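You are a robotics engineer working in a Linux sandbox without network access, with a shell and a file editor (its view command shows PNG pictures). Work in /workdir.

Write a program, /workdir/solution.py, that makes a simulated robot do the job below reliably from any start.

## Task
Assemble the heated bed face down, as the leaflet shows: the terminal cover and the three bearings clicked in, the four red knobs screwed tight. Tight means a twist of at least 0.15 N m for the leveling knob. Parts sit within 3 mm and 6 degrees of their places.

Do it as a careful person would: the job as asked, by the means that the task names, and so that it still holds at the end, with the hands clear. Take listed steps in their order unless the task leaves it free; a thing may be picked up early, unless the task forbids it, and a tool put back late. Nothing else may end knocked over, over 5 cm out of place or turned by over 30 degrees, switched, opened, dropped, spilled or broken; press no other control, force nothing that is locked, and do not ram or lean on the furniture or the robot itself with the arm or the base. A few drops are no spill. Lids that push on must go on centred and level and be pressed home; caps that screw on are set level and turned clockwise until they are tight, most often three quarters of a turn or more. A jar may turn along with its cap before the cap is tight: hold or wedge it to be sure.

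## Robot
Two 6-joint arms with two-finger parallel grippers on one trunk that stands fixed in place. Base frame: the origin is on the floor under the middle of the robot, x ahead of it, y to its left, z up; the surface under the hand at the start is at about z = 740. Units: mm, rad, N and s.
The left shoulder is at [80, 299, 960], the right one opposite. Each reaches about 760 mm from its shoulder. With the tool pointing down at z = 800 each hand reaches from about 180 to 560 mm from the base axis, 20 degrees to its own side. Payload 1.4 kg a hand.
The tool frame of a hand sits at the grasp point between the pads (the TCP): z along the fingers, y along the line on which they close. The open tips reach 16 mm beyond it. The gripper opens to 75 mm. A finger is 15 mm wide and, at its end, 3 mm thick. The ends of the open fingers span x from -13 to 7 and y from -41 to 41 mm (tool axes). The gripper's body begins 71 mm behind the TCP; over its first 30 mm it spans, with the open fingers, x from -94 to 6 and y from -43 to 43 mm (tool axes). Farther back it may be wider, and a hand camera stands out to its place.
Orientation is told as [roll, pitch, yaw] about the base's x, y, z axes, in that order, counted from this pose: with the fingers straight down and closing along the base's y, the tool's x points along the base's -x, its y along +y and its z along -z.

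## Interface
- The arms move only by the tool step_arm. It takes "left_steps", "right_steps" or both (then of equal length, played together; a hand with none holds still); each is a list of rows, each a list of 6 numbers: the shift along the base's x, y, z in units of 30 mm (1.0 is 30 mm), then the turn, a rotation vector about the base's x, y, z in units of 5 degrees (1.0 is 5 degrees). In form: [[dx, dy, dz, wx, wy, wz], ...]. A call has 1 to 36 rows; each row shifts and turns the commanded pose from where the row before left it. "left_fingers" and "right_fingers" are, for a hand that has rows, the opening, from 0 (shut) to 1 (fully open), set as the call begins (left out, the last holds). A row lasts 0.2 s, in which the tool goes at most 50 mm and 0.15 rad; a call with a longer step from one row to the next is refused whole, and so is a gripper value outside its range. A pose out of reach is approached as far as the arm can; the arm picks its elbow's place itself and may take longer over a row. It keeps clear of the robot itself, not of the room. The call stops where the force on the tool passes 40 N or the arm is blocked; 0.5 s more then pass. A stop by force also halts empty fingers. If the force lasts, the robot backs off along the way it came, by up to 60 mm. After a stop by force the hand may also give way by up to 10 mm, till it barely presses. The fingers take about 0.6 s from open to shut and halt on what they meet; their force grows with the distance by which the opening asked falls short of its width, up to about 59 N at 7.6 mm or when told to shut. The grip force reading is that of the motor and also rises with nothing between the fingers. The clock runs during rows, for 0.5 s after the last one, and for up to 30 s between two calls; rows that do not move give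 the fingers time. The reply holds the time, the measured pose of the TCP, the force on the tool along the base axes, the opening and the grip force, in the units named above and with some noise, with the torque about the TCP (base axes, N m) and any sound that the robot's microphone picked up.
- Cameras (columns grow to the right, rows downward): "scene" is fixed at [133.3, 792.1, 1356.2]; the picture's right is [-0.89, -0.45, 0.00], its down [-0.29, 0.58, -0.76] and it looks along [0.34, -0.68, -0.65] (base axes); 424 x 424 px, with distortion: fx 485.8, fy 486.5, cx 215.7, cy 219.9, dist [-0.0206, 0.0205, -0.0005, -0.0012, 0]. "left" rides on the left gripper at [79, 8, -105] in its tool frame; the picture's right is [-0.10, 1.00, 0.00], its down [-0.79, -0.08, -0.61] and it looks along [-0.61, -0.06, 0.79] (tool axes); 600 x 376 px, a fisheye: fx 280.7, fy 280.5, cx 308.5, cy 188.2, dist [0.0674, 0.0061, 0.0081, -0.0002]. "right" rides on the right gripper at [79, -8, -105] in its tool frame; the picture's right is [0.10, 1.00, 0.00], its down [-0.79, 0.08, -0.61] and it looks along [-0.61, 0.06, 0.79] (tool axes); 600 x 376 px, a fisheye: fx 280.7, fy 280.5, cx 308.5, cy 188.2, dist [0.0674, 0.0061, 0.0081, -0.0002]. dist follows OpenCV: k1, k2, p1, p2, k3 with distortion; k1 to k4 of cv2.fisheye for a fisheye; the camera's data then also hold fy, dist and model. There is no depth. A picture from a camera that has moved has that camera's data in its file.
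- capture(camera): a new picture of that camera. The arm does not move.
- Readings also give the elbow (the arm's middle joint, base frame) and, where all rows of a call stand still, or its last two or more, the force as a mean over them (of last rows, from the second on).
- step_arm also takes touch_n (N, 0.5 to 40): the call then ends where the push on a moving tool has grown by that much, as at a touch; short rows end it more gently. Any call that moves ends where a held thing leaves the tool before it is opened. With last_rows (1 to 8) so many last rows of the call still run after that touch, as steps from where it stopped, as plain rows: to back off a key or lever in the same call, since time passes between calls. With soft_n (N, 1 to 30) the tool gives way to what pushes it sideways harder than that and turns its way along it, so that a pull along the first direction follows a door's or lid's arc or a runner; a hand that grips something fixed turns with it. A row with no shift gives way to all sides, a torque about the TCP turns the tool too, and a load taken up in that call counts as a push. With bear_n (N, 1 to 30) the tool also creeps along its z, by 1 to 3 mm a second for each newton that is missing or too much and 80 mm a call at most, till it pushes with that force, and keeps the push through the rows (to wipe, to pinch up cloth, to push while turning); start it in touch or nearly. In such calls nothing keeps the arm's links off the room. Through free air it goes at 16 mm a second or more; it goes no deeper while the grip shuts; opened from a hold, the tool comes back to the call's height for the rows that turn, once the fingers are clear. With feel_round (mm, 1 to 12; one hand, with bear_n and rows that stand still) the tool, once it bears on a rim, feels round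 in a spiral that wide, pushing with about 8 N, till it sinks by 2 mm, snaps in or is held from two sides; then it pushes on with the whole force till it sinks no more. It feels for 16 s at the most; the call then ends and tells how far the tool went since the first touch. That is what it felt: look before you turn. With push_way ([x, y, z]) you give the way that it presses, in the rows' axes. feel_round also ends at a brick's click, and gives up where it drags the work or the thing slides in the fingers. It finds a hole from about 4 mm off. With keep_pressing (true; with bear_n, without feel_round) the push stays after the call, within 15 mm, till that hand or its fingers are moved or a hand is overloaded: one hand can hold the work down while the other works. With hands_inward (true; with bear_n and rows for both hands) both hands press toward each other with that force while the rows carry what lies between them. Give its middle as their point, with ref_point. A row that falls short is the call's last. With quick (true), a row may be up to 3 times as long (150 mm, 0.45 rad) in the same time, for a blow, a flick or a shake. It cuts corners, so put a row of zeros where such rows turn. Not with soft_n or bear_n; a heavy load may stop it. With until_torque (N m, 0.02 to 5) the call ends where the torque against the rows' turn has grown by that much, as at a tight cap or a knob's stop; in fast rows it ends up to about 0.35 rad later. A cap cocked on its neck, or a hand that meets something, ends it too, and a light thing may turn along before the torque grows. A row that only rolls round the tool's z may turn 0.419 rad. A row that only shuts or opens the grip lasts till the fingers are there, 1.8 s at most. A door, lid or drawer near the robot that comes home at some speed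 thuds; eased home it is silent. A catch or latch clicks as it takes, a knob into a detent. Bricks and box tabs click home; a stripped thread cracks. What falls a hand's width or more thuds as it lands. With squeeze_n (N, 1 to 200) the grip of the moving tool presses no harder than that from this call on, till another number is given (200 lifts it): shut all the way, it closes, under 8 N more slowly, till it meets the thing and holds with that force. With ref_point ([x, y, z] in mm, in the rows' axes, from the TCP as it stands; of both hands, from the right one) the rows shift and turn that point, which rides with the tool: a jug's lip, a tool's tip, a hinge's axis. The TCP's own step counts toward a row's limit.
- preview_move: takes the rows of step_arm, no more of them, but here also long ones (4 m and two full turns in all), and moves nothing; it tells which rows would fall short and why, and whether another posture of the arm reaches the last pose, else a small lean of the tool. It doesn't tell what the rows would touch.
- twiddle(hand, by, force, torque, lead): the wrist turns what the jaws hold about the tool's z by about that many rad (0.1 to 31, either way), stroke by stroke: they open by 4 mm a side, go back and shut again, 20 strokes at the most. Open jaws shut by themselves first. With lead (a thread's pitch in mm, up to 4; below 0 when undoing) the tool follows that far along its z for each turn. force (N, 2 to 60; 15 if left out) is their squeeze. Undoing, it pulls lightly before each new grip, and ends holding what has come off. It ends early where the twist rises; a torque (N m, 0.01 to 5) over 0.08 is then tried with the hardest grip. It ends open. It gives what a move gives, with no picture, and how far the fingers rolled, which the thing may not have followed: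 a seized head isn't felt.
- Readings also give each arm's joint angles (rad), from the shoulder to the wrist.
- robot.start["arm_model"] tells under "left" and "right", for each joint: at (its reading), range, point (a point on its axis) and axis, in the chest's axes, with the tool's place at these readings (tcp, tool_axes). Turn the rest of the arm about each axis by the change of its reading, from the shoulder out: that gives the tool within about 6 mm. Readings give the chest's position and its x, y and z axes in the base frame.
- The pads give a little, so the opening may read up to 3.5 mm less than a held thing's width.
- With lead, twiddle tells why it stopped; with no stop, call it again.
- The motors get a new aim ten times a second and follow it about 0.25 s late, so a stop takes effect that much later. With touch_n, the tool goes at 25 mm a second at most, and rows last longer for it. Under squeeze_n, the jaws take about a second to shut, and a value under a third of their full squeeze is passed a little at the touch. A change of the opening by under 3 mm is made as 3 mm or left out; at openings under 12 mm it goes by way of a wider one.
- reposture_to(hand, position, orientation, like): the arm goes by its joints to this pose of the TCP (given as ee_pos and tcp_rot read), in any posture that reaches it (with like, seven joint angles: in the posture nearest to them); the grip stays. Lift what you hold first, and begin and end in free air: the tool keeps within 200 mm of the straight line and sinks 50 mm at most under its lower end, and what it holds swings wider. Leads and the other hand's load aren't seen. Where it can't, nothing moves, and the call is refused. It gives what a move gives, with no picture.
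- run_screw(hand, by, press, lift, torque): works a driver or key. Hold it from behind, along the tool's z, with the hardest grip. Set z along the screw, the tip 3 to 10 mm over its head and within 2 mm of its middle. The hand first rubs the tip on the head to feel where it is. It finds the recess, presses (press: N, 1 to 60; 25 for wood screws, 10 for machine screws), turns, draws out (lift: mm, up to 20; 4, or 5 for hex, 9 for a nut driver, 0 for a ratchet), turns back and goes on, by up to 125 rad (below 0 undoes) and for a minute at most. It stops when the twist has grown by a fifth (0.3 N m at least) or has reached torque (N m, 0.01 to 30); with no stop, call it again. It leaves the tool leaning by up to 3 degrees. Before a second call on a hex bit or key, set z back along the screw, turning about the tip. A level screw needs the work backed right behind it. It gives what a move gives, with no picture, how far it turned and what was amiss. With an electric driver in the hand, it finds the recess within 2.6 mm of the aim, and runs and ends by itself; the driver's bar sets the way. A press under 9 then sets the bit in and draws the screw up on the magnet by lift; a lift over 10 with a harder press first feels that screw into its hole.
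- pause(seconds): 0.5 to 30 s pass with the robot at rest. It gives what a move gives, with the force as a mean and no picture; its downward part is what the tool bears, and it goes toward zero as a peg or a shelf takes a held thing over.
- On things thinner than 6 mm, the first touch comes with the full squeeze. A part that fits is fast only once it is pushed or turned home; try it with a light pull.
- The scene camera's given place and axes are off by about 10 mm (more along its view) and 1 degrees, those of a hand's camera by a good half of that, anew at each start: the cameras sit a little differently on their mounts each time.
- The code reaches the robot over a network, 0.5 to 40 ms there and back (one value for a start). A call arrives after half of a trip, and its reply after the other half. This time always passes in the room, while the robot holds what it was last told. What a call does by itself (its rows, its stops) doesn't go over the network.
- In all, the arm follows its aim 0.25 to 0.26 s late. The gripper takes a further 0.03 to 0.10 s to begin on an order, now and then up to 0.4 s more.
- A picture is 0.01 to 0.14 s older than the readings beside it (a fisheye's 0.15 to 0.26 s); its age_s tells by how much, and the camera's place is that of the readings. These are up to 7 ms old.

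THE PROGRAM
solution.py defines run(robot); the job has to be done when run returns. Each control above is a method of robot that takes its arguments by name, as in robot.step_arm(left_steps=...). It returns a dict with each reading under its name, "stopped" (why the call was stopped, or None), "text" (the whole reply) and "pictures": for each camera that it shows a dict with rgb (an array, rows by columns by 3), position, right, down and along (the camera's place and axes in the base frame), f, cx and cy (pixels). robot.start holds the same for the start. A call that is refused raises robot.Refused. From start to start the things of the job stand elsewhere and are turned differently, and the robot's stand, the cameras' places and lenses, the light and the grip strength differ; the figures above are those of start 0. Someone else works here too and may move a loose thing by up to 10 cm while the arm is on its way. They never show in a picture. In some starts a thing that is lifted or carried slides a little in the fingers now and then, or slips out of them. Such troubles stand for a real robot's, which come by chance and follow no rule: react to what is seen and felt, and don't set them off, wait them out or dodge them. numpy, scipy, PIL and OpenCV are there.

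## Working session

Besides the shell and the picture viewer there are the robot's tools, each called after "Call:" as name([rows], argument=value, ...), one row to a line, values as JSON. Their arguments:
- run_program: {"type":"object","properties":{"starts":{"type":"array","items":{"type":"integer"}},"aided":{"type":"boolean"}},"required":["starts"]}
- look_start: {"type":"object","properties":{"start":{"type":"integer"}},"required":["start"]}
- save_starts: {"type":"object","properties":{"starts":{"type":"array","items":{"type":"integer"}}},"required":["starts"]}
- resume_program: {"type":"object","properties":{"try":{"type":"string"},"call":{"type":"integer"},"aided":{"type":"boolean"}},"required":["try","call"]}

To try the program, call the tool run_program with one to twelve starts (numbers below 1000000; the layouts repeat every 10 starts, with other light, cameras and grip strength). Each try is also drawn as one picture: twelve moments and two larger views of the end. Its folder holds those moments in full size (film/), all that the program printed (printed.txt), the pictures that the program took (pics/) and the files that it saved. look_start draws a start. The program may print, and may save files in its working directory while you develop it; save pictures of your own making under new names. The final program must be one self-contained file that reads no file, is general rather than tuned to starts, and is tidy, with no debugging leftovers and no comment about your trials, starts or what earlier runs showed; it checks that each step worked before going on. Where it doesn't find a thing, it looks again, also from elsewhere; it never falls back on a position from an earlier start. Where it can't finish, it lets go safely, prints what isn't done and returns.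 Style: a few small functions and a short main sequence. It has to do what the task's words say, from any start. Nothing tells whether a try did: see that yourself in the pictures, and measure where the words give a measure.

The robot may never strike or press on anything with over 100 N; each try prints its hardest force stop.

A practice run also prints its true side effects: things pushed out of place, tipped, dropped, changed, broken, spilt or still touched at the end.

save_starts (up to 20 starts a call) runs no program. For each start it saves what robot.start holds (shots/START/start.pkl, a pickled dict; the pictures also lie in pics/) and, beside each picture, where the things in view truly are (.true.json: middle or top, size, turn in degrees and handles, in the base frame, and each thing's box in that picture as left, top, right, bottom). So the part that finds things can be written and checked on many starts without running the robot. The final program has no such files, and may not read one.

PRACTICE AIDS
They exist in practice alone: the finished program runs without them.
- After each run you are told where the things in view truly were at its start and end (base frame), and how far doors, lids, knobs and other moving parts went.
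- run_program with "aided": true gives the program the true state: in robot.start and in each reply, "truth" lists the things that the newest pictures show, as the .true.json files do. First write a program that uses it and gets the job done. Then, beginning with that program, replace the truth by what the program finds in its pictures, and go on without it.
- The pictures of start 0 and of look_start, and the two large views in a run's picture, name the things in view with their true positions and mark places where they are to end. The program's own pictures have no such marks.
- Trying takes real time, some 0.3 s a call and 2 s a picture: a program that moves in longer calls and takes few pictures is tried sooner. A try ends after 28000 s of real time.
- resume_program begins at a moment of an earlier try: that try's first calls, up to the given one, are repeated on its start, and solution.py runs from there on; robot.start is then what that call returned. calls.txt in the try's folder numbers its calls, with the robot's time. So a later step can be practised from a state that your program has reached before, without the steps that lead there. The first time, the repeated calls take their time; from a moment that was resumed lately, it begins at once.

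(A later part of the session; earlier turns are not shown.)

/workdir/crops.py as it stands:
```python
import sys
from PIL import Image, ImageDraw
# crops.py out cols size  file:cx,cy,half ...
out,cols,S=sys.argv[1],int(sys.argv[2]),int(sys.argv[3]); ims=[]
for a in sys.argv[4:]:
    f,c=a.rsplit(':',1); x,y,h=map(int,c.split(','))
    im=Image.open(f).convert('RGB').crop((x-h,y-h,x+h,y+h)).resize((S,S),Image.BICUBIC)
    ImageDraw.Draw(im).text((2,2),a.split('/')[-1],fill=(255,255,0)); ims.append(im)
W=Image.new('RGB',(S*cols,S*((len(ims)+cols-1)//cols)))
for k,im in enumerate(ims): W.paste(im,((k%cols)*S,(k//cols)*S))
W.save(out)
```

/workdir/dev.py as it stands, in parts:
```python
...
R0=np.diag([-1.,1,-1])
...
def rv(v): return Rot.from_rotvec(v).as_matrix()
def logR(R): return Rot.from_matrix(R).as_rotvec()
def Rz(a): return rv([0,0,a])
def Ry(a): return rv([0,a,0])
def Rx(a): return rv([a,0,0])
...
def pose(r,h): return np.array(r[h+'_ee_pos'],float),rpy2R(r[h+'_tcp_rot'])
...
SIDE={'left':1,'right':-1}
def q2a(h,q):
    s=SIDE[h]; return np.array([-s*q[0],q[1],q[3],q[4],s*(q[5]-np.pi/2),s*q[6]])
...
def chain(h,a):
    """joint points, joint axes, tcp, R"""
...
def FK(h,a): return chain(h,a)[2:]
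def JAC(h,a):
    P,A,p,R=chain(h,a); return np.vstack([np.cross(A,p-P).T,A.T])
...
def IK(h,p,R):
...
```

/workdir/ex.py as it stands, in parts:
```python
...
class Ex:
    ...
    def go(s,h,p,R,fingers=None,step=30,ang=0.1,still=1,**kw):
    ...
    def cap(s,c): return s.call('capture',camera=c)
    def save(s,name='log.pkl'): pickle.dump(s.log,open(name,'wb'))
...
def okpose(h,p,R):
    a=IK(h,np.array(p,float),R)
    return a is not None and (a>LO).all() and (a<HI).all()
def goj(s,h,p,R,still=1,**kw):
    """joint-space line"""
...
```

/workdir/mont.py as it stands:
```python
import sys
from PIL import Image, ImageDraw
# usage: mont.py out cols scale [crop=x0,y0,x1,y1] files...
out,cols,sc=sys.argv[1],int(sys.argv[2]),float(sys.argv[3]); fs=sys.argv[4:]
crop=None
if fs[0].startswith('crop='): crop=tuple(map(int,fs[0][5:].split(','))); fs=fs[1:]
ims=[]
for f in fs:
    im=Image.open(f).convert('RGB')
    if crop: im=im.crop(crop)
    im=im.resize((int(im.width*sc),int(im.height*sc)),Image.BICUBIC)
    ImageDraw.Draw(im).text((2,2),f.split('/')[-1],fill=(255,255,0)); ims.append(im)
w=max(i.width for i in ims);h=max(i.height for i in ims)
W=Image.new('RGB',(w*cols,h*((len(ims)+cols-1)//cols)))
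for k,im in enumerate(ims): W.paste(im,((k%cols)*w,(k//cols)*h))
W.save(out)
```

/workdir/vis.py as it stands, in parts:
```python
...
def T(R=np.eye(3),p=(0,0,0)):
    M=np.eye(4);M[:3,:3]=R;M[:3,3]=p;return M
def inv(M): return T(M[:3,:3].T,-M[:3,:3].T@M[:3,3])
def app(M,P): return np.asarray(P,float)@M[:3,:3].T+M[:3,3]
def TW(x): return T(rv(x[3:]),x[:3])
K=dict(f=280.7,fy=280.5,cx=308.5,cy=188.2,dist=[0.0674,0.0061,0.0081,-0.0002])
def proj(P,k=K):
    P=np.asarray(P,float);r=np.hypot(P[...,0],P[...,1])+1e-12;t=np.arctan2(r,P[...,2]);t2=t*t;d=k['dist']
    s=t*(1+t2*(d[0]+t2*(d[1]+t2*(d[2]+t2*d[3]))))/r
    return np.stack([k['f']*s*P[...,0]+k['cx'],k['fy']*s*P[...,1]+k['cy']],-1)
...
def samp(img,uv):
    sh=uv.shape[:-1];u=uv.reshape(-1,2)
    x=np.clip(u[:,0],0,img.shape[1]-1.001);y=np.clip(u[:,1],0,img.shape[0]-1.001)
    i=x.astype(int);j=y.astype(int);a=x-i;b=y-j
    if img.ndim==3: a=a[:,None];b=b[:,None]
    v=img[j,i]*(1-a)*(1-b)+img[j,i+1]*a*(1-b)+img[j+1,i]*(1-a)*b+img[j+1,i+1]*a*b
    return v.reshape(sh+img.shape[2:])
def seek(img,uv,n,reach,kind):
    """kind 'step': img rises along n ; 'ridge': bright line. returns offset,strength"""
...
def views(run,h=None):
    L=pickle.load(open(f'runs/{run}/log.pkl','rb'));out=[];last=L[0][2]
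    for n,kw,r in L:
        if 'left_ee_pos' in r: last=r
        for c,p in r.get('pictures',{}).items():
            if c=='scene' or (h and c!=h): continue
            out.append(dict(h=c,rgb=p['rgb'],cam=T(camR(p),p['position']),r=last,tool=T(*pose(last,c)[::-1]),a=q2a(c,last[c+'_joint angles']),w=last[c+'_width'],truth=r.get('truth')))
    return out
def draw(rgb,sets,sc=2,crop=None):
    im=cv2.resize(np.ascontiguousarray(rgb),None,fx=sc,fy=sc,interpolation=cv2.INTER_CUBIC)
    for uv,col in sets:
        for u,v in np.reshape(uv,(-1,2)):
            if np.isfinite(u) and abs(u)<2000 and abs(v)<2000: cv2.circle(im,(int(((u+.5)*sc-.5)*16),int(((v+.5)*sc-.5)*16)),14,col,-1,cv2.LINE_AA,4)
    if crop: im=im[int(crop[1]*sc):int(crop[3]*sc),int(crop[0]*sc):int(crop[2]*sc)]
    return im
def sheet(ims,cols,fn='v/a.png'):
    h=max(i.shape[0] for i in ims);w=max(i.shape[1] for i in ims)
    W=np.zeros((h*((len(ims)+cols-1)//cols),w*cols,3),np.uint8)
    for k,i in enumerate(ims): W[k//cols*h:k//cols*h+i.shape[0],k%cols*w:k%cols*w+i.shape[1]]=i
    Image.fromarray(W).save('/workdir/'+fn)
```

```bash
cd /workdir; cat > t2.py <<'E'
from vis import *
import sys
from scipy.optimize import least_squares
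run=sys.argv[1]
G=dict(t=3.,li=87.,s=75.5,h=46.)
def bedpts(G,c):
    """c camera position in bed frame -> list of (P,dirOut,kind)"""
    s=np.linspace(-84,84,43);out=[]
    for n in ([1,0],[-1,0],[0,1],[0,-1]):
        n=np.array(n+[0.]);t=np.array([-n[1],n[0],0]);z=0 if c@n>90 else G['t']
        out.append((90*n+s[:,None]*t+[0,0,z],t,n,'out'))
        out.append((G['li']*n+s[2:-2,None]*t+[0,0,G['t']],t,n,'line'))
    for a in(-1,1):
        for b in(-1,1):
            z=np.arange(6,43,2.);P=np.c_[z*0+a*G['s'],z*0+b*G['s'],z];d=P[0]-c;n=np.cross([0,0,1],d);n/=np.linalg.norm(n)
            out.append((P,np.array([0,0,1.]),n,'screw'))
    return out
def measure(v,M,G,reach,mask,kinds):
    c=inv(M)[:3,3];obs=[]
    for k,(P,t,n,kind) in enumerate(bedpts(G,c)):
        if kind not in kinds: continue
        uv=proj(app(M,P));tt=proj(app(M,P+t*.5))-uv;nn=np.stack([-tt[:,1],tt[:,0]],1);nn/=np.linalg.norm(nn,axis=1)[:,None]
        nn*=np.sign(((proj(app(M,P+n*.5))-uv)*nn).sum(1))[:,None]
        ok=(uv[:,0]>4)&(uv[:,0]<595)&(uv[:,1]>4)&(uv[:,1]<371)&(samp(mask,uv)<.1)
        if kind=='out': o,g=seek(v['wood'],uv,nn,reach,'step');ok&=g>22
        elif kind=='line': o,g=seek(v['blue'],uv,nn,min(reach,2),'ridge');ok&=g>12
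        else:
            d=np.linalg.norm(proj(app(M,P+2*n))-uv,axis=1)[:,None]
            o1,g1=seek(v['blue'],uv-d*nn,nn,min(reach,2),'step');o2,g2=seek(v['blue'],uv+d*nn,-nn,min(reach,2),'step');o=(o1-o2)/2;ok&=(np.minimum(g1,g2)>20)&(abs(o1+o2)<1.5)
        obs.append((k,ok,(uv+o[:,None]*nn)[ok],nn[ok],kind))
    return obs,c
def resid(M,G,obs,c,k=K):
    B=bedpts(G,c)
    return np.concatenate([((proj(app(M,B[i][0][ok]),k)-uv)*nn).sum(1) for i,ok,uv,nn,kind in obs])
def fit(v,M,mask,G,sched=((25,['out']),(15,['out']),(8,['out']),(4,['out']),(2,['out']))):
    for reach,kinds in sched:
        obs,c=measure(v,M,G,reach,mask,kinds)
        r=least_squares(lambda x:np.r_[resid(TW(x)@M,G,obs,c),x[:3]*.03,x[3:]*6],np.zeros(6),loss='cauchy',f_scale=reach/6,x_scale=[1,1,1,.005,.005,.005])
        M=TW(r.x)@M
    return M,obs,c
def load(run,h):
    V=[v for v in views(run,h)[1:] if v['w']>74]
    for v in V:
        f=v['rgb'].astype(float);v['wood']=f[...,0]-f[...,2];v['blue']=f[...,2]
    mx=np.percentile([v['rgb'][...,0] for v in V],85,axis=0)
    mask=(mx<115).astype(np.uint8);mask[:100]=0;mask=cv2.dilate(cv2.morphologyEx(mask,cv2.MORPH_CLOSE,np.ones((9,9))),np.ones((9,9))).astype(float)
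    return V,mask
if __name__=='__main__':
  out={}
  for h in ('left','right'):
    V,mask=load(run,h)
    b=[t for t in V[0]['truth'] if t['name']=='heated bed'][0];BED=T(Rz(b['yaw']*D),b['centre'][:2]+[740])
    ims=[]
    for v in V:
        M,obs,c=fit(v,inv(v['cam'])@BED,mask,G);v['M']=M;r=resid(M,G,obs,c);v['n']=[o[1].sum() for o in obs];v['rms']=np.median(abs(r))
        ims.append(draw(v['rgb'],[(proj(app(M,p[0])),(0,255,255)) for p in bedpts(G,c)],.6))
    print(h,np.round([v['rms'] for v in V],2),[int(sum(v['n'])) for v in V])
    out[h]=(V,mask,BED)
    if h=='left': sheet(ims[:20],5)
  pickle.dump(out,open(f'v/{run}.pkl','wb'))
E
python3 t2.py 006_start16
```

```text
left [0.08 0.08 0.09 0.08 0.07 0.07 0.09 0.08 0.09 0.07 0.08 0.09 0.07 0.09 0.09 0.08 0.08 0.06 0.08 0.11 0.07 0.07 0.06 0.08 0.08 0.09 0.09 0.08 0.07 0.07 0.09 0.05 0.07
 0.08 0.08 0.09 0.08 0.1  0.06 0.05] [115, 149, 141, 98, 129, 126, 149, 148, 143, 117, 105, 77, 143, 117, 126, 112, 146, 130, 128, 123, 121, 95, 83, 139, 100, 145, 118, 131, 130, 114, 97, 73, 135, 114, 90, 134, 123, 127, 83, 79]
right [0.04 0.06 0.06 0.07 0.06 0.04 0.06 0.06 0.05 0.04 0.06 0.05 0.06 0.07 0.07 0.07 0.05 0.05 0.04 0.05 0.05 0.06 0.03 0.03 0.05 0.06 0.04 0.04 0.06 0.04 0.05 0.05 0.06
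 0.05 0.04 0.07 0.04 0.07 0.04 0.08 0.06] [130, 134, 107, 128, 128, 93, 130, 98, 153, 81, 138, 144, 121, 152, 111, 143, 127, 98, 137, 147, 138, 116, 121, 121, 152, 143, 135, 118, 116, 88, 127, 136, 151, 115, 81, 82, 86, 101, 93, 128, 124]
```

View /workdir/v/a.png

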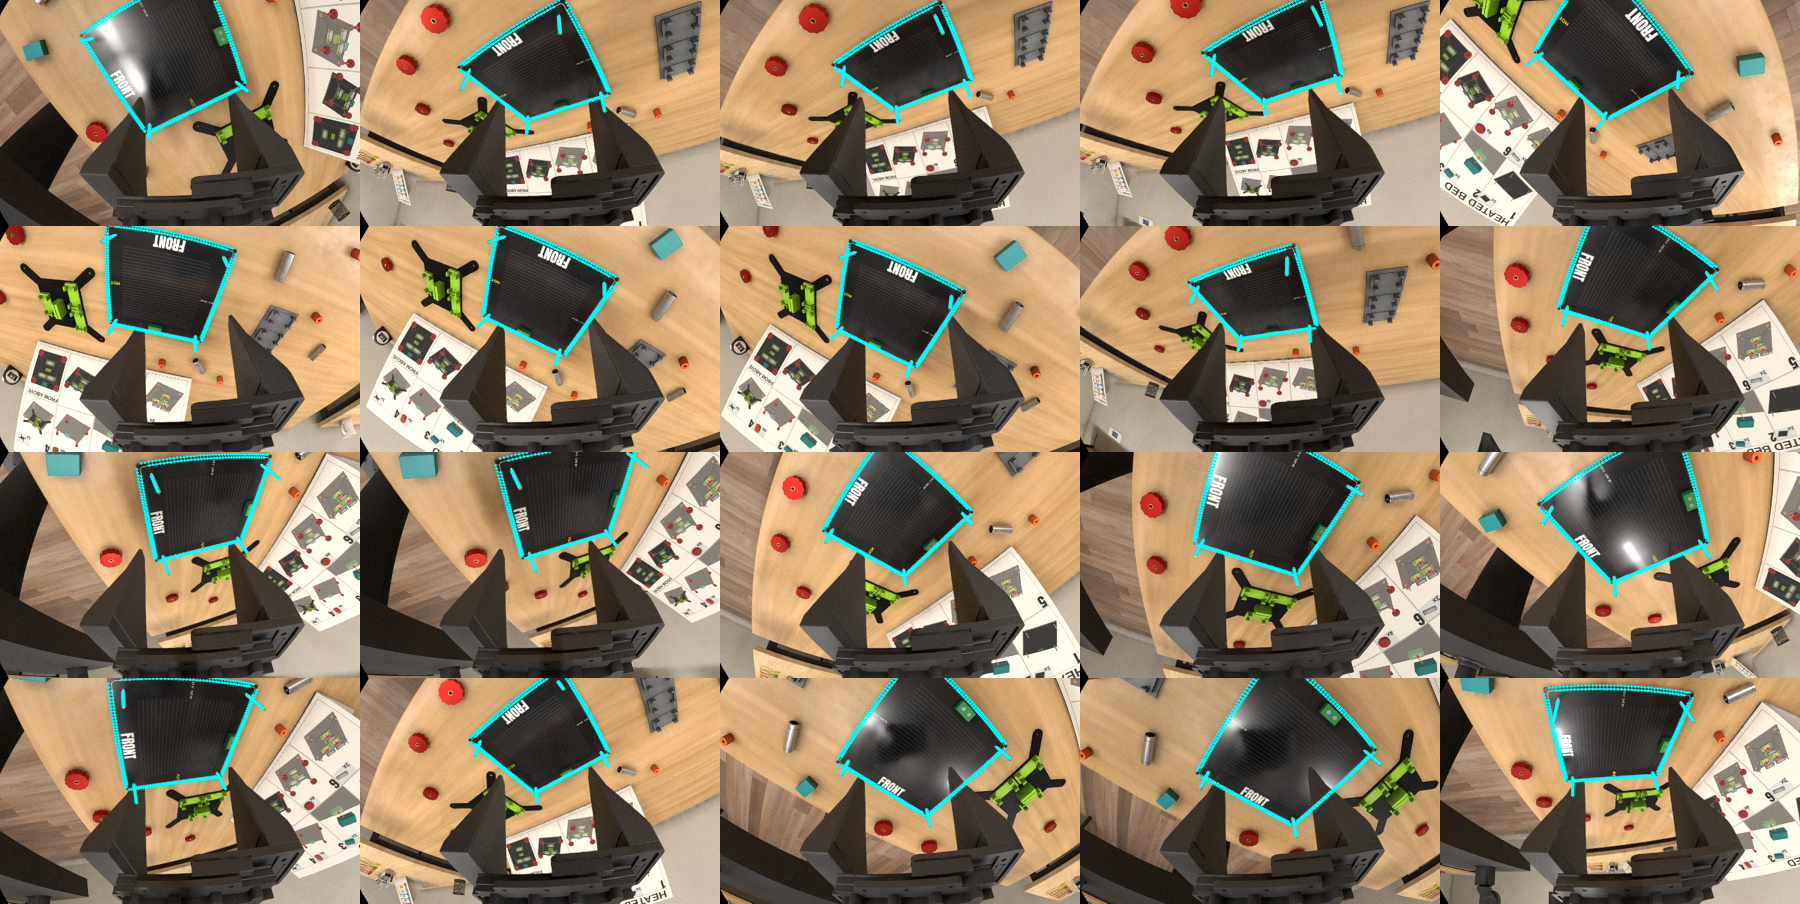

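```bash
cd /workdir; cat > t3.py <<'E'
from t2 import *
out=pickle.load(open(f'v/{run}.pkl','rb'))
for h in out:
    V,mask,BED=out[h];G=dict(t=3.,li=87.,s=75.5,h=46.)
    for it in range(3):
        O=[]
        for v in V:
            v['M'],obs,c=fit(v,v['M'],mask,G,((2,['out','line','screw']),));O.append((obs,c))
        # linearised bundle, eliminate poses
        names=['t','li','s'];kn=['f','cx','cy','k1']
        H=np.zeros((7,7));b=np.zeros(7)
        for v,(obs,c) in zip(V,O):
            M=v['M'];r=resid(M,G,obs,c);w=1/(1+(r/.3)**2)
            Jp=np.stack([(resid(TW(np.eye(6)[i]*1e-4)@M,G,obs,c)-r)/1e-4 for i in range(6)],1)
            Jg=[(resid(M,{**G,n:G[n]+1e-3},obs,c)-r)/1e-3 for n in names]
            Jg+=[(resid(M,G,obs,c,k)-r)/1e-3 for k in ({**K,'f':K['f']+1e-3,'fy':K['fy']+1e-3},{**K,'cx':K['cx']+1e-3},{**K,'cy':K['cy']+1e-3},{**K,'dist':[K['dist'][0]+1e-3]+K['dist'][1:]})]
            Jg=np.stack(Jg,1);sw=np.sqrt(w)[:,None];Jp=Jp*sw;Jg=Jg*sw;r=r*sw[:,0]
            Jg=Jg-Jp@np.linalg.lstsq(Jp,Jg,rcond=None)[0];H+=Jg.T@Jg;b-=Jg.T@r
        d=np.linalg.solve(H[:3,:3],b[:3])
        for n,x in zip(names,d):G[n]+=x
    print(h,G,'with lens',np.linalg.solve(H,b),'sd',.15*np.sqrt(np.diag(np.linalg.inv(H))))
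    for kind in('out','line','screw'):
        r=np.concatenate([resid(v['M'],G,[o for o in obs if o[4]==kind],c) for v,(obs,c) in zip(V,O)]);print(kind,len(r),np.median(r),np.median(abs(r)))
pickle.dump(out,open(f'v/{run}.pkl','wb'))
E
python3 t3.py 006_start16
cat > t4.py <<'E'
from vis import *
import sys
from scipy.optimize import least_squares
out=pickle.load(open(f'v/{sys.argv[1]}.pkl','rb'))
for h in out:
    V,mask,BED=out[h]
    MOUNT=inv(V[0]['tool'])@V[0]['cam'];MOUNT=np.mean([inv(v['tool'])@v['cam'] for v in V],0);MOUNT[:3,:3]=Rot.from_matrix(MOUNT[:3,:3]).as_matrix()
    print(h,MOUNT[:3].round(4).tolist())
    A=[];Dl=[]
    for v in V:
        tool=v['cam']@inv(MOUNT);v['a']=IK(h,tool[:3,3],tool[:3,:3])
        tt=BED@inv(v['M'])@inv(MOUNT);a=IK(h,tt[:3,3],tt[:3,:3])
    def grav(a):
        P,Ax,p,R=chain(h,a);com=[(P[1]+P[2])/2,(P[2]+P[3])/2,P[4],p-R[:,2]*110-R[:,0]*40];m=[1.3,1.0,.4,.8];first=[1,2,3,5]
        return np.array([sum(np.cross(c-P[j],[0,0,-9.81*mm])@Ax[j]/1000 for c,mm,f in zip(com,m,first) if f>=j) for j in range(6)])
    for v in V:v['g']=grav(v['a'])
    def res(x,mode):
        r=[]
        for v in V:
            a=v['a']+x[:6]
            if mode>=1:a=a+x[12:18]*v['g']
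            p,R=FK(h,a);c=T(R,p)@TW(x[6:12])@MOUNT;ct=BED@inv(v['M'])
            e=inv(MOUNT);c=c@e;ct=ct@e
            r.append(np.r_[ct[:3,3]-c[:3,3],logR(ct[:3,:3]@c[:3,:3].T)*200])
        return np.r_[np.ravel(r),x*.1]
    for mode in(0,1):
        s=least_squares(res,np.zeros(18),args=(mode,),loss='soft_l1');r=s.fun[:-18].reshape(-1,6)
        print(mode,'off',s.x[:6]/D,'mount',s.x[6:9],s.x[9:12]/D,'comp',s.x[12:],'\n rms',np.sqrt((r**2).mean(0))*[1,1,1,1/200/D,1/200/D,1/200/D])
    x=s.x
    for i,v in enumerate(V):
        tt=BED@inv(v['M'])@inv(TW(x[6:12])@MOUNT);a=IK(h,tt[:3,3],tt[:3,:3])
        if h=='left' and i<24:print(np.round(v['a'],2),np.round((a-v['a'])*1000).astype(int),np.round(v['g'],2))
E
python3 t4.py 006_start16
```

```text
left {'t': np.float64(1.8615793145708848), 'li': np.float64(86.53145817581301), 's': np.float64(75.35635733990267), 'h': 46.0} with lens [-0.0537 -0.0238 -0.0346 -0.0344 -1.5959 -1.6954 -0.0003] sd [0.0244 0.0038 0.0075 0.1375 0.1262 0.3175 0.0003]
out 4755 -0.02115336208845323 0.09674056264635632
line 3858 -0.022522530775829133 0.08493447602005386
screw 1206 0.021803023168646064 0.13400581370032966
right {'t': np.float64(1.7884371409089537), 'li': np.float64(86.55582195153046), 's': np.float64(75.30629786669313), 'h': 46.0} with lens [ 0.0164 -0.0142 -0.0271  0.505  -1.1553 -0.6588 -0.0021] sd [0.0261 0.0038 0.0083 0.1089 0.1536 0.2516 0.0003]
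out 4966 -0.018529379272160487 0.06548636167347245
line 4256 -0.01927715273090351 0.07186424672134109
screw 1219 -0.1329297714530113 0.21517814684395625
left [[-0.0973, -0.7867, -0.6096, 78.9852], [0.9953, -0.0771, -0.0593, 7.4976], [-0.0004, -0.6125, 0.7905, -104.4712]]
0 off [ 1.2557  3.5423 -3.6712  4.5036 -0.3906 -4.1265] mount [ 1.1933  0.0018 -5.4529] [-0.3202 -0.6085  0.5134] comp [0. 0. 0. 0. 0. 0.] 
 rms [2.056  2.7167 2.2904 0.1991 0.234  0.2184]
1 off [ 1.3309  6.4066 -3.7553  3.9382 -0.444  -3.4629] mount [  1.4017   0.0005 -10.904 ] [-0.315  -0.7166  1.2763] comp [-0.     -0.0042 -0.0005 -0.0024 -0.0483  0.2266] 
 rms [1.4079 2.3752 1.068  0.3314 0.2096 0.1995]
[-0.76  0.85  1.13  1.    0.21 -1.09] [ 25  84 -90  85  -7 -63] [ 0.    9.89  4.35  0.2  -0.12  0.01]
[-0.51  0.42  1.81  0.51 -0.04  0.13] [ 20  81 -66  66  -7 -62] [ 0.    7.35  4.31  0.48  0.02 -0.  ]
[-0.67  0.29  1.93  0.46  0.14  0.26] [ 35  78 -49  47 -15 -72] [ 0.    6.53  4.41  0.55 -0.05  0.  ]
[-0.69  0.29  1.93  0.41  0.12  0.3 ] [ 34  78 -51  52 -10 -73] [ 0.    6.59  4.46  0.61 -0.04 -0.  ]
[-0.47  0.36  1.96  0.44  0.03  1.45] [ 23  77 -61  65  -9 -65] [ 0.    6.75  4.17  0.49  0.02 -0.01]
[-0.46  0.59  1.44  0.92  0.    0.84] [ 17  79 -78  78  -1 -56] [ 0.    8.45  4.33  0.23  0.02 -0.  ]
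[-0.42  0.42  1.78  0.6  -0.16  0.97] [ 15  81 -66  68  -4 -57] [ 0.    7.34  4.3   0.41  0.09 -0.01]
[-0.4   0.43  1.81  0.64 -0.21  0.93] [ 14  78 -65  63   1 -51] [ 0.    7.21  4.16  0.32  0.11 -0.01]
[-0.49  0.26  1.97  0.49 -0.07  0.28] [ 25  82 -56  54 -10 -60] [ 0.    6.26  4.37  0.52  0.04 -0.01]
[-0.55  0.57  1.54  0.69 -0.12 -0.36] [ 25  80 -78  80  -4 -58] [0.   8.4  4.41 0.4  0.04 0.  ]
[-0.6   0.25  2.09  0.29 -0.08 -0.83] [ 30  84 -57  54 -17 -63] [0.   6.05 4.26 0.62 0.01 0.01]
[-0.62  0.25  2.13  0.24 -0.12 -0.88] [ 32  82 -61  66 -13 -63] [0.   6.01 4.2  0.64 0.02 0.01]
[-0.58  0.84  0.98  1.19  0.06 -0.15] [  18   93 -110   92   -4  -57] [ 0.    9.85  4.35  0.14 -0.03  0.  ]
[-0.63  1.01  0.81  1.21 -0.   -0.39] [  24  107 -142  116    1  -56] [ 0.   10.56  4.31  0.11 -0.01  0.  ]
[-0.58  0.7   1.42  0.86 -0.1  -1.32] [ 17  79 -77  78  -5 -55] [0.   8.97 4.23 0.21 0.01 0.  ]
[-0.6   0.42  1.85  0.4  -0.02 -0.71] [ 28  84 -68  66 -15 -63] [ 0.    7.36  4.36  0.58 -0.01  0.01]
[-0.62  0.54  1.45  0.89  0.09  0.15] [ 29  76 -66  66  -8 -63] [ 0.    8.23  4.45  0.31 -0.03  0.  ]
[-0.63  0.68  1.44  0.92  0.02 -1.68] [ 26  73 -68  74  -4 -57] [ 0.    8.78  4.17  0.15 -0.04  0.  ]
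[-0.62  0.7   1.47  0.87  0.04 -1.73] [ 19  73 -68  72  -9 -55] [ 0.    8.85  4.07  0.14 -0.05  0.  ]
[-0.45  0.45  1.74  0.53 -0.23 -0.82] [ 12  81 -69  67  -6 -54] [0.   7.64 4.4  0.51 0.07 0.  ]
[-0.56  0.83  1.06  1.1  -0.07 -0.08] [  23   93 -110   95   -4  -57] [ 0.    9.81  4.36  0.17  0.03 -0.  ]
[-0.55  1.01  0.71  1.31  0.11  0.37] [  19  120 -171  126   -5  -58] [ 0.   10.56  4.31  0.12 -0.04  0.  ]
[-0.56  1.01  0.66  1.36  0.16  0.34] [  23  122 -165  116   -2  -50] [ 0.   10.52  4.27  0.11 -0.06  0.  ]
[-0.62  0.48  1.63  0.79  0.08 -1.63] [ 26  75 -52  54  -8 -59] [ 0.    7.75  4.32  0.31 -0.06  0.01]
right [[0.0982, -0.7868, -0.6093, 78.9886], [0.9952, 0.0777, 0.06, -7.5505], [0.0001, -0.6123, 0.7906, -104.5082]]
0 off [-0.3395 -1.5228  2.7218 -1.9756  0.6189  4.0972] mount [ 1.139  -0.0028 -1.7735] [ 0.1108 -0.3419  7.8114] comp [0. 0. 0. 0. 0. 0.] 
 rms [1.5774 1.5472 0.96   0.1781 0.1509 0.1892]
1 off [-0.364  -3.2358  2.7098 -1.6095  0.7051  4.0978] mount [ 1.4005 -0.0056  1.7533] [ 0.1181 -0.2257  7.8219] comp [ 0.      0.0022  0.0007 -0.      0.0571  0.1077] 
 rms [1.2479 1.3523 0.4339 0.2144 0.1671 0.1865]
```

```bash
cd /workdir; cat > t4.py <<'E'
from vis import *
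import sys
from scipy.optimize import least_squares
out=pickle.load(open(f'v/{sys.argv[1]}.pkl','rb'))
def mount(h):
    s=SIDE[h];return T(Rot.from_matrix([[-.0977*s,-.7867,-.6095],[.9952,-.0774*s,-.0597*s],[0,-.6124,.7905]]).as_matrix(),[79,7.5*s,-104.5])
def fk2(h,a,dl):
    p=np.array([60,300.*SIDE[h],960]);R=Rz(a[0])
    p=p+R@[20+dl[0],dl[1],0];R=R@Ry(a[1])
    p=p+R@[0,0,264+dl[2]];R=R@Ry(a[2]-np.pi/2)
    p=p+R@[245+dl[3],0,60];R=R@Ry(a[3]-np.pi/2)
    p=p+R@[0,0,-74-dl[4]];R=R@Rx(a[4]);R=R@Rz(a[5])
    return T(R@R0,p+R@[-44,0,-166.3])
def grav(h,a):
    P,Ax,p,R=chain(h,a);com=[(P[1]+P[2])/2,(P[2]+P[3])/2,P[4],p-R[:,2]*110-R[:,0]*40];m=[1.3,1.0,.4,.8];first=[1,2,3,5]
    return np.array([sum(np.cross(c-P[j],[0,0,-9.81*mm])@Ax[j]/1000 for c,mm,f in zip(com,m,first) if f>=j) for j in range(6)])
blocks=dict(off=(6,.05),mt=(3,5),mr=(3,.012),comp=(6,.02),base=(3,5),baser=(3,.01),dl=(5,3),bl=(6,.01),gain=(6,.02),sg=(6,.01))
for h in out:
    V,mask,BED=out[h];MOUNT=mount(h);prev=None
    L=pickle.load(open(f'runs/{sys.argv[1]}/log.pkl','rb'));dirs={};d=np.zeros(6)
    for n,kw,r in L:
        if 'left_ee_pos' in r:
            a=q2a(h,r[h+'_joint angles'])
            if prev is not None: d=np.clip(d+(a-prev)/.005,-1,1)
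            prev=a;dirs[r['t']]=d
    for v in V:
        tool=v['cam']@inv(MOUNT);v['a']=IK(h,tool[:3,3],tool[:3,:3]);v['g']=grav(h,v['a']);v['d']=dirs[v['r']['t']]
    am=np.mean([v['a'] for v in V],0);gm=np.mean([v['g'] for v in V],0)
    def un(x,use):
        o={k:np.zeros(n) for k,(n,s) in blocks.items()};i=0
        for k in use:n,s=blocks[k];o[k]=x[i:i+n]*s;i+=n
        return o
    def res(x,use):
        r=[];o=un(x,use)
        for v in V:
            a=v['a']+o['off']+o['comp']*(v['g']-gm)+o['bl']*v['d']+o['gain']*(v['a']-am)+o['sg']*np.tanh(v['g']/.03)*[0,0,0,1,1,1]
            c=T(np.eye(3),[60,300*SIDE[h],960])@TW(np.r_[o['base'],o['baser']])@T(np.eye(3),[-60,-300*SIDE[h],-960])@fk2(h,a,o['dl'])@T(np.eye(3),o['mt'])@MOUNT@T(rv(o['mr']));ct=BED@inv(v['M'])
            e=T(np.eye(3),[0,-30,150]);c=c@e;ct=ct@e
            r.append(np.r_[ct[:3,3]-c[:3,3],logR(ct[:3,:3]@c[:3,:3].T)*200])
        return np.r_[np.ravel(r),x*.4]
    b0=['off','mt','mr']
    for use in(b0,b0+['comp'],b0+['base'],b0+['dl'],b0+['bl'],b0+['gain'],b0+['comp','bl'],b0+['comp','bl','base'],list(blocks)):
        n=sum(blocks[k][0] for k in use);s=least_squares(res,np.zeros(n),args=(use,),loss='soft_l1');r=s.fun[:-n].reshape(-1,6)
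        print(h,use[3:],'rms',np.round(np.sqrt((r**2).mean(0))*[1,1,1,1/200/D,1/200/D,1/200/D],2))
        if len(use)>5:
            for k in use:print('    ',k,un(s.x,use)[k])
E
python3 t4.py 006_start16
```

```text
left [] rms [2.09 2.66 2.31 0.2  0.24 0.22]
left ['comp'] rms [1.34 2.27 1.06 0.34 0.22 0.21]
left ['base'] rms [1.02 1.27 0.98 0.16 0.16 0.23]
left ['dl'] rms [1.23 1.79 0.94 0.16 0.17 0.23]
left ['bl'] rms [1.44 1.58 1.74 0.23 0.23 0.2 ]
left ['gain'] rms [0.94 1.43 1.2  0.28 0.2  0.29]
left ['comp', 'bl'] rms [0.83 1.31 0.78 0.3  0.23 0.19]
left ['comp', 'bl', 'base'] rms [0.52 0.59 0.77 0.09 0.14 0.15]
     off [ 0.007   0.0197 -0.0164  0.076  -0.0056 -0.0629]
     mt [ 1.8238 -0.8683 -5.3242]
     mr [-0.0123  0.0048  0.009 ]
     comp [ 0.      0.0005 -0.0009  0.001  -0.0103 -0.0038]
     bl [-0.0037 -0.0013  0.     -0.0021 -0.0026 -0.001 ]
     base [12.8517  0.1789 -5.7473]
left ['comp', 'base', 'baser', 'dl', 'bl', 'gain', 'sg'] rms [0.44 0.49 0.51 0.07 0.13 0.09]
     off [ 0.0046  0.027  -0.0023  0.0623 -0.0199 -0.058 ]
     mt [ 1.6804 -0.4108 -5.4241]
     mr [-0.0126  0.0056  0.0089]
     comp [ 0.     -0.0015 -0.0015  0.0089  0.005   0.0004]
     base [18.6741 -0.9356 -3.3102]
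     baser [ 0.0083 -0.0157  0.0002]
     dl [ 0.3602 -0.6344 -3.1215 -3.34   -0.7836]
     bl [-0.0037 -0.0012 -0.0004 -0.0021 -0.0025 -0.0012]
     gain [0.0097 0.0128 0.0035 0.008  0.0006 0.0007]
     sg [-0.     -0.      0.      0.0015 -0.0002  0.004 ]
right [] rms [1.61 1.52 0.95 0.18 0.15 0.19]
right ['comp'] rms [1.24 1.29 0.44 0.21 0.17 0.19]
right ['base'] rms [0.89 1.11 0.44 0.17 0.13 0.18]
right ['dl'] rms [0.86 1.07 0.43 0.17 0.13 0.18]
right ['bl'] rms [1.34 1.22 0.89 0.16 0.17 0.09]
right ['gain'] rms [1.08 1.15 0.59 0.19 0.14 0.2 ]
right ['comp', 'bl'] rms [1.   0.94 0.43 0.22 0.19 0.09]
right ['comp', 'bl', 'base'] rms [0.56 0.56 0.38 0.13 0.12 0.09]
     off [-0.0083 -0.0017 -0.0009 -0.0124  0.0116 -0.0556]
     mt [ 1.5565 -5.2673 -3.9252]
     mr [-0.0052 -0.0058  0.0036]
     comp [-0.      0.0007  0.0005  0.0048  0.0083 -0.004 ]
     bl [-0.0028 -0.0005 -0.0002 -0.0007 -0.0021 -0.0015]
     base [-6.1078 -2.5244 -4.0521]
right ['comp', 'base', 'baser', 'dl', 'bl', 'gain', 'sg'] rms [0.51 0.57 0.34 0.13 0.12 0.08]
     off [-0.0084  0.0002  0.0076 -0.0151  0.0139 -0.0558]
     mt [ 1.6875 -5.4153 -3.0216]
     mr [-0.0057 -0.006   0.0035]
     comp [-0.      0.0026 -0.004   0.0161 -0.0033  0.0001]
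     base [-4.3514 -3.431  -1.3141]
     baser [ 0.0037 -0.0075 -0.0003]
     dl [ 0.3681  1.8295 -1.3087  0.3009  1.5151]
     bl [-0.0029 -0.0006 -0.0003 -0.0007 -0.002  -0.0017]
     gain [ 0.0054 -0.0053  0.0003  0.0032 -0.0021  0.0001]
     sg [-0.      0.     -0.      0.0005  0.0013  0.0011]
```

```bash
cd /workdir
cat > t5.py <<'E'
from dev import *
import sys
L=pickle.load(open(f'runs/{sys.argv[1]}/log.pkl','rb'))
for h in('left','right'):
    p,R=pose(L[0][2],h);E=[];Tq=[];Dm=[];prev=None
    for i,(n,kw,r) in enumerate(L):
        if h+'_steps' not in kw: continue
        for row in kw[h+'_steps']:
            p=p+30*np.array(row[:3]);R=rv(np.array(row[3:])*5*D)@R
        a=IK(h,*pose(r,h));c=IK(h,p,R)
        if a is None or c is None: continue
        if prev is not None and a[2]>.9:
            E.append(c-a);Tq.append(JAC(h,a).T@np.r_[np.array(r[h+'_wrist_force'])/1000,r[h+'_torque']]);Dm.append(a-prev)
        prev=a
    if len(E)<10: continue
    E=np.array(E);Tq=np.array(Tq);Dm=np.array(Dm)
    for j in range(6):
        k=np.polyfit(E[:,j],Tq[:,j],1);up=Dm[:,j]>.02;dn=Dm[:,j]<-.02
        print(h,j,'k',np.round(k,3),'resid mrad',np.round(1000*np.std(Tq[:,j]-np.polyval(k,E[:,j]))/abs(k[0]),1),'up',np.round(1000*np.percentile(E[up,j],[10,50,90])) if up.any() else '','dn',np.round(1000*np.percentile(E[dn,j],[10,50,90]))if dn.any() else '')
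E
python3 t5.py 004_start0; python3 t5.py 006_start16; python3 -c "
import json,glob
S=set()
for f in glob.glob('shots/*/pics/*.true.json'):
    for t in json.load(open(f))['things']: S.add((t['name'],tuple(t['size']),t['foot_top_z'][0],t['tilt']))
for s in sorted(S):print(s)
for i in range(10):
  print(i,{(tuple(t['centre']),t['yaw']) for f in glob.glob(f'shots/{i}/pics/*.true.json')+glob.glob(f'shots/1{i}/pics/*.true.json') for t in json.load(open(f))['things'] if t['name']=='leaflet'})"
```

```text
left 0 k [-41.115   0.071] resid mrad 5.1 up  dn 
left 1 k [30.474  0.187] resid mrad 13.2 up  dn 
left 2 k [-125.849   -0.814] resid mrad 4.9 up  dn 
left 3 k [74.558 -0.186] resid mrad 10.2 up  dn 
left 4 k [-7.823  0.062] resid mrad 12.0 up  dn 
left 5 k [-6.347 -0.025] resid mrad 7.5 up  dn 
left 0 k [-32.173  -0.129] resid mrad 9.7 up [4. 6. 8.] dn [-9. -8. -8.]
left 1 k [10.075  0.205] resid mrad 86.6 up [13. 19. 25.] dn [-30. -27. -24.]
left 2 k [-95.607  -0.163] resid mrad 9.5 up [ 8. 15. 19.] dn [-29. -20. -15.]
left 3 k [45.043  0.107] resid mrad 24.2 up [ 6. 20. 31.] dn [-27. -14.  -8.]
left 4 k [-2.049 -0.036] resid mrad 70.5 up [11. 14. 21.] dn [-23. -15. -13.]
left 5 k [ 0.462 -0.014] resid mrad 355.1 up [ 8. 20. 34.] dn [-30. -11.  -4.]
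right 0 k [-5.436 -0.065] resid mrad 66.5 up [2. 5. 7.] dn [-7. -6. -3.]
right 1 k [8.863 0.045] resid mrad 110.8 up [20. 22. 28.] dn [-27. -22. -18.]
right 2 k [-103.607   -0.563] resid mrad 8.8 up [ 2. 10. 18.] dn [-29. -23. -14.]
right 3 k [41.14  -0.103] resid mrad 29.8 up [ 6. 16. 33.] dn [-28. -15.  -9.]
right 4 k [-4.436 -0.028] resid mrad 32.0 up [11. 14. 19.] dn [-27. -12.  -8.]
right 5 k [ 1.357 -0.004] resid mrad 173.0 up [ 8. 26. 34.] dn [-37. -16. -11.]
('bearing rest', (64.0, 120.0, 16.0), 740.0, 0)
('bed carriage', (169.0, 169.0, 25.0), 740.0, 0)
('heated bed', (180.0, 180.0, 46.0), 740.0, 0)
('leveling knob', (36.0, 36.0, 13.0), 740.0, 0)
('linear bearing', (45.0, 15.0, 15.0), 740.0, 0)
('silicone spacer', (16.0, 16.0, 18.0), 740.0, 0)
('terminal cover', (32.0, 22.0, 14.0), 740.0, 0)
0 set()
1 set()
2 set()
3 set()
4 set()
5 set()
6 set()
7 set()
8 set()
9 set()
```

```bash
cd /workdir; cat > solution.py <<'E'
import os,sys
sys.path.insert(0,'/workdir')
from ex import *
def run(robot):
    e=Ex(robot); rng=np.random.default_rng(2)
    bed=[t for t in robot.start['truth'] if t['name']=='heated bed'][0]['centre']
    for h in ('left','right'): e.go(h,[250,430*SIDE[h],950],R0)
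    for h in ('left','right'):
        n=0
        while n<36:
            az=np.arctan2(bed[1]-300*SIDE[h],bed[0]-60)
            R=Rz(az)@Ry(-rng.uniform(-25,40)*D)@Rx(rng.uniform(-35,35)*D)@Rz(rng.uniform(-110,110)*D)@R0
            ray=R@rays_(rng.uniform(-.7,.7)); c=np.array([bed[0],bed[1],740])+np.r_[rng.uniform(-25,25,2),0]
            p=c-ray*rng.uniform(190,300)-R@[79,0,-105]
            if p[2]<850 or (p+R@[90,0,-105])[2]<880 or p[0]>600 or p[0]<250 or p[1]*SIDE[h]<-150 or not okpose(h,p,R) or ray[2]>-.6: continue
            a0=IK(h,*e.cmd[h]);a1=IK(h,p,R)
            ps=[FK(h,a0+(a1-a0)*k/10) for k in range(11)]
            if min(min(q[2],(q+S@[90,0,-105])[2]-25) for q,S in ps)<835 or max(q[0] for q,S in ps)>630: continue
            e.goj(h,p,R,still=2); e.cap(h); n+=1
        e.goj(h,[300,300*SIDE[h],980],R0)
        e.goj(h,[250,430*SIDE[h],950],R0)
    # side views of the left hand by the right camera
    for yaw,f in ((0,0),(0,1),(-60,0),(30,0),(70,0),(70,1)):
        e.go('left',[370,60,850],Rz(yaw*D)@R0,fingers=f,still=4)
        if (yaw,f)==(0,0): e.goj('right',[370,-130,960],Rx(25*D)@Rz(90*D)@R0)
        e.cap('right');e.cap('left')
    e.save()
def rays_(s):
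    v=np.array([-.3,s,.95]);return v/np.linalg.norm(v)
E
```

```text
(no output)
```

Call:
run_program(starts=[7,27], aided=true)

```text
start 7: the program ran to its end; ended at 371 s after 175 calls; force stops 0; side effects: none; picture: runs/007_start7/film.png
truly, at the start (base frame, mm): heated bed middle [443.0, -16.0, 763.0], turned 178.0 degrees; silicone spacer middle [437.0, 234.0, 749.0], turned -150.0 degrees; silicone spacer middle [500.0, 264.0, 749.0], turned 34.0 degrees; silicone spacer middle [388.0, 221.0, 749.0], turned -48.0 degrees; silicone spacer middle [366.0, 275.0, 749.0], turned 81.0 degrees; bed carriage middle [458.0, -311.0, 752.0], turned 93.0 degrees; terminal cover middle [376.0, 132.0, 747.0], turned 19.0 degrees; linear bearing middle [585.0, 59.0, 747.0], turned 95.0 degrees; linear bearing middle [629.0, 125.0, 747.0], turned -100.0 degrees; linear bearing middle [637.0, 214.0, 747.0], turned -89.0 degrees; leveling knob middle [579.0, -35.0, 746.0], turned -91.0 degrees; leveling knob middle [292.0, -70.0, 746.0], turned -11.0 degrees; leveling knob middle [326.0, -226.0, 746.0], turned 143.0 degrees; leveling knob middle [368.0, -481.0, 746.0], turned -21.0 degrees; bearing rest middle [505.0, 160.0, 748.0], turned -90.0 degrees
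truly, at the end (base frame, mm): heated bed middle [443.0, -16.0, 763.0], turned 178.0 degrees; silicone spacer middle [437.0, 234.0, 749.0], turned -150.0 degrees; silicone spacer middle [500.0, 264.0, 749.0], turned 34.0 degrees; silicone spacer middle [388.0, 221.0, 749.0], turned -48.0 degrees; silicone spacer middle [366.0, 275.0, 749.0], turned 81.0 degrees; bed carriage middle [458.0, -311.0, 752.0], turned 93.0 degrees; terminal cover middle [376.0, 132.0, 747.0], turned 19.0 degrees; linear bearing middle [585.0, 59.0, 747.0], turned 95.0 degrees; linear bearing middle [629.0, 125.0, 747.0], turned -100.0 degrees; linear bearing middle [637.0, 214.0, 747.0], turned -89.0 degrees; leveling knob middle [579.0, -35.0, 746.0], turned -91.0 degrees; leveling knob middle [292.0, -70.0, 746.0], turned -11.0 degrees; leveling knob middle [326.0, -226.0, 746.0], turned 143.0 degrees; bearing rest middle [505.0, 160.0, 748.0], turned -90.0 degrees; leaflet middle [770.0, 5.0, 873.0], turned -93.0 degrees

start 27: the program ran to its end; ended at 372 s after 175 calls; force stops 0; side effects: none; picture: runs/007_start27/film.png
truly, at the start (base frame, mm): heated bed middle [443.0, -16.0, 763.0], turned 178.0 degrees; silicone spacer middle [437.0, 234.0, 749.0], turned -150.0 degrees; silicone spacer middle [500.0, 264.0, 749.0], turned 34.0 degrees; silicone spacer middle [388.0, 221.0, 749.0], turned -48.0 degrees; silicone spacer middle [366.0, 275.0, 749.0], turned 81.0 degrees; bed carriage middle [458.0, -311.0, 752.0], turned 93.0 degrees; terminal cover middle [376.0, 132.0, 747.0], turned 19.0 degrees; linear bearing middle [585.0, 59.0, 747.0], turned 95.0 degrees; linear bearing middle [629.0, 125.0, 747.0], turned -100.0 degrees; linear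 bearing middle [637.0, 214.0, 747.0], turned -89.0 degrees; leveling knob middle [579.0, -35.0, 746.0], turned -91.0 degrees; leveling knob middle [292.0, -70.0, 746.0], turned -11.0 degrees; leveling knob middle [326.0, -226.0, 746.0], turned 143.0 degrees; leveling knob middle [368.0, -481.0, 746.0], turned -21.0 degrees; bearing rest middle [505.0, 160.0, 748.0], turned -90.0 degrees
truly, at the end (base frame, mm): heated bed middle [443.0, -16.0, 763.0], turned 178.0 degrees; silicone spacer middle [437.0, 234.0, 749.0], turned -150.0 degrees; silicone spacer middle [500.0, 264.0, 749.0], turned 34.0 degrees; silicone spacer middle [388.0, 221.0, 749.0], turned -48.0 degrees; silicone spacer middle [366.0, 275.0, 749.0], turned 81.0 degrees; bed carriage middle [458.0, -311.0, 752.0], turned 93.0 degrees; terminal cover middle [376.0, 132.0, 747.0], turned 19.0 degrees; linear bearing middle [585.0, 59.0, 747.0], turned 95.0 degrees; linear bearing middle [629.0, 125.0, 747.0], turned -100.0 degrees; linear bearing middle [637.0, 214.0, 747.0], turned -89.0 degrees; leveling knob middle [579.0, -35.0, 746.0], turned -91.0 degrees; leveling knob middle [292.0, -70.0, 746.0], turned -11.0 degrees; leveling knob middle [326.0, -226.0, 746.0], turned 143.0 degrees; bearing rest middle [505.0, 160.0, 748.0], turned -90.0 degrees; leaflet middle [770.0, 5.0, 873.0], turned -93.0 degrees
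```

```bash
cd /workdir; P=runs/007_start7/pics; python3 mont.py v/b.png 3 1 $(ls $P/*right.png | tail -6)
sed -i "s/V=\[v for v in views(run,h)\[1:\] if v\['w'\]>74\]/V=[v for v in views(run,h)[1:] if v['w']>74][:(36 if '007' in run else 99)]/; s/^G=dict.*/G=dict(t=1.8,li=86.55,s=75.33,h=46.)/; s/sched=((25,\['out'\]),/sched=((35,['out']),(25,['out']),(20,['out']),/; s/(2,\['out'\]))):/(2,['out']),(2,['out','line','screw']),(2,['out','line','screw']))):/" t2.py
for r in 007_start7 007_start27 006_start16; do python3 t2.py $r | tr '\n' ' ' | cut -c1-900; echo; done
```

```text
left [0.15 0.12 0.21 0.11 0.15 0.14 0.19 0.1  0.11 0.07 0.13 0.14 0.12 0.12 0.1  0.1  0.12 0.16 0.09 0.13 0.13 0.11 0.19 0.14 0.1  0.14 0.11 0.13 0.13 0.17 0.13 0.21 0.15  0.18 0.16 0.1 ] [289, 247, 303, 266, 288, 330, 306, 217, 228, 300, 312, 257, 229, 277, 248, 265, 243, 250, 254, 244, 265, 231, 300, 192, 277, 250, 268, 279, 256, 258, 263, 176, 271, 283, 290, 316] right [0.11 0.09 0.07 0.1  0.09 0.15 0.11 0.11 0.07 0.06 0.07 0.09 0.06 0.07 0.12 0.1  0.06 0.08 0.06 0.11 0.09 0.09 0.1  0.07 0.11 0.09 0.08 0.05 0.07 0.11 0.1  0.08 0.11  0.07 0.11 0.1 ] [301, 238, 333, 258, 305, 259, 332, 281, 213, 229, 234, 264, 255, 205, 219, 299, 215, 222, 165, 212, 227, 246, 257, 234, 250, 215, 264, 231, 306, 323, 295, 236, 290, 274, 193, 209] 

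left [0.08 0.09 0.11 0.07 0.13 0.09 0.11 0.09 0.08 0.1  0.11 0.1  0.07 0.07 0.11 0.07 0.12 0.09 0.09 0.13 0.11 0.08 0.16 0.08 0.08 0.12 0.07 0.12 0.09 0.1  0.12 0.1  0.1  0.1  0.08 0.08] [277, 254, 302, 267, 265, 313, 292, 200, 226, 298, 296, 240, 238, 249, 254, 252, 232, 228, 228, 245, 251, 216, 296, 186, 268, 237, 268, 270, 234, 252, 266, 187, 255, 275, 285, 301] right [0.09 0.1  0.07 0.09 0.08 0.13 0.08 0.1  0.13 0.07 0.1  0.12 0.08 0.09 0.1  0.12 0.11 0.09 0.08 0.08 0.1  0.08 0.09 0.08 0.15 0.06 0.07 0.06 0.09 0.07 0.1  0.06 0.11  0.08 0.1  0.05] [243, 217, 312, 243, 294, 222, 290, 252, 217, 234, 217, 213, 240, 185, 183, 227, 234, 200, 191, 173, 228, 203, 219, 224, 224, 194, 264, 211, 269, 302, 254, 186, 284, 258, 173, 201] 

left [0.07 0.08 0.08 0.09 0.08 0.08 0.08 0.09 0.09 0.07 0.1  0.1  0.08 0.09 0.09 0.08 0.06 0.11 0.12 0.12 0.07 0.1  0.08 0.1  0.08 0.12 0.13 0.12 0.09 0.09 0.11 0.07 0.09  0.09 0.09 0.09 0.09 0.1  0.08 0.09] [226, 287, 290, 227, 271, 270, 329, 307, 253, 243, 227, 152, 301, 233, 255, 227, 319, 262, 249, 231, 253, 190, 167, 302, 214, 302, 260, 274, 269, 225, 185, 176, 278, 217, 181, 288, 236, 268, 186, 179] right [0.06 0.06 0.07 0.08 0.07 0.06 0.07 0.09 0.08 0.06 0.07 0.06 0.08 0.09 0.08 0.07 0.08 0.05 0.06 0.08 0.07 0.06 0.05 0.06 0.07 0.07 0.06 0.06 0.08 0.07 0.08 0.08 0.08  0.07 0.09 0.09 0.08 0.12 0.08 0.09 0.07] [270, 257, 218, 260, 252, 215, 277, 210, 302, 164, 309, 299, 242, 276, 231, 299, 277, 201, 278, 321, 288, 225, 245, 243, 333, 305, 297, 266, 258, 174, 265, 288, 326, 235, 172, 172, 192, 237, 209, 274, 258] 
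```

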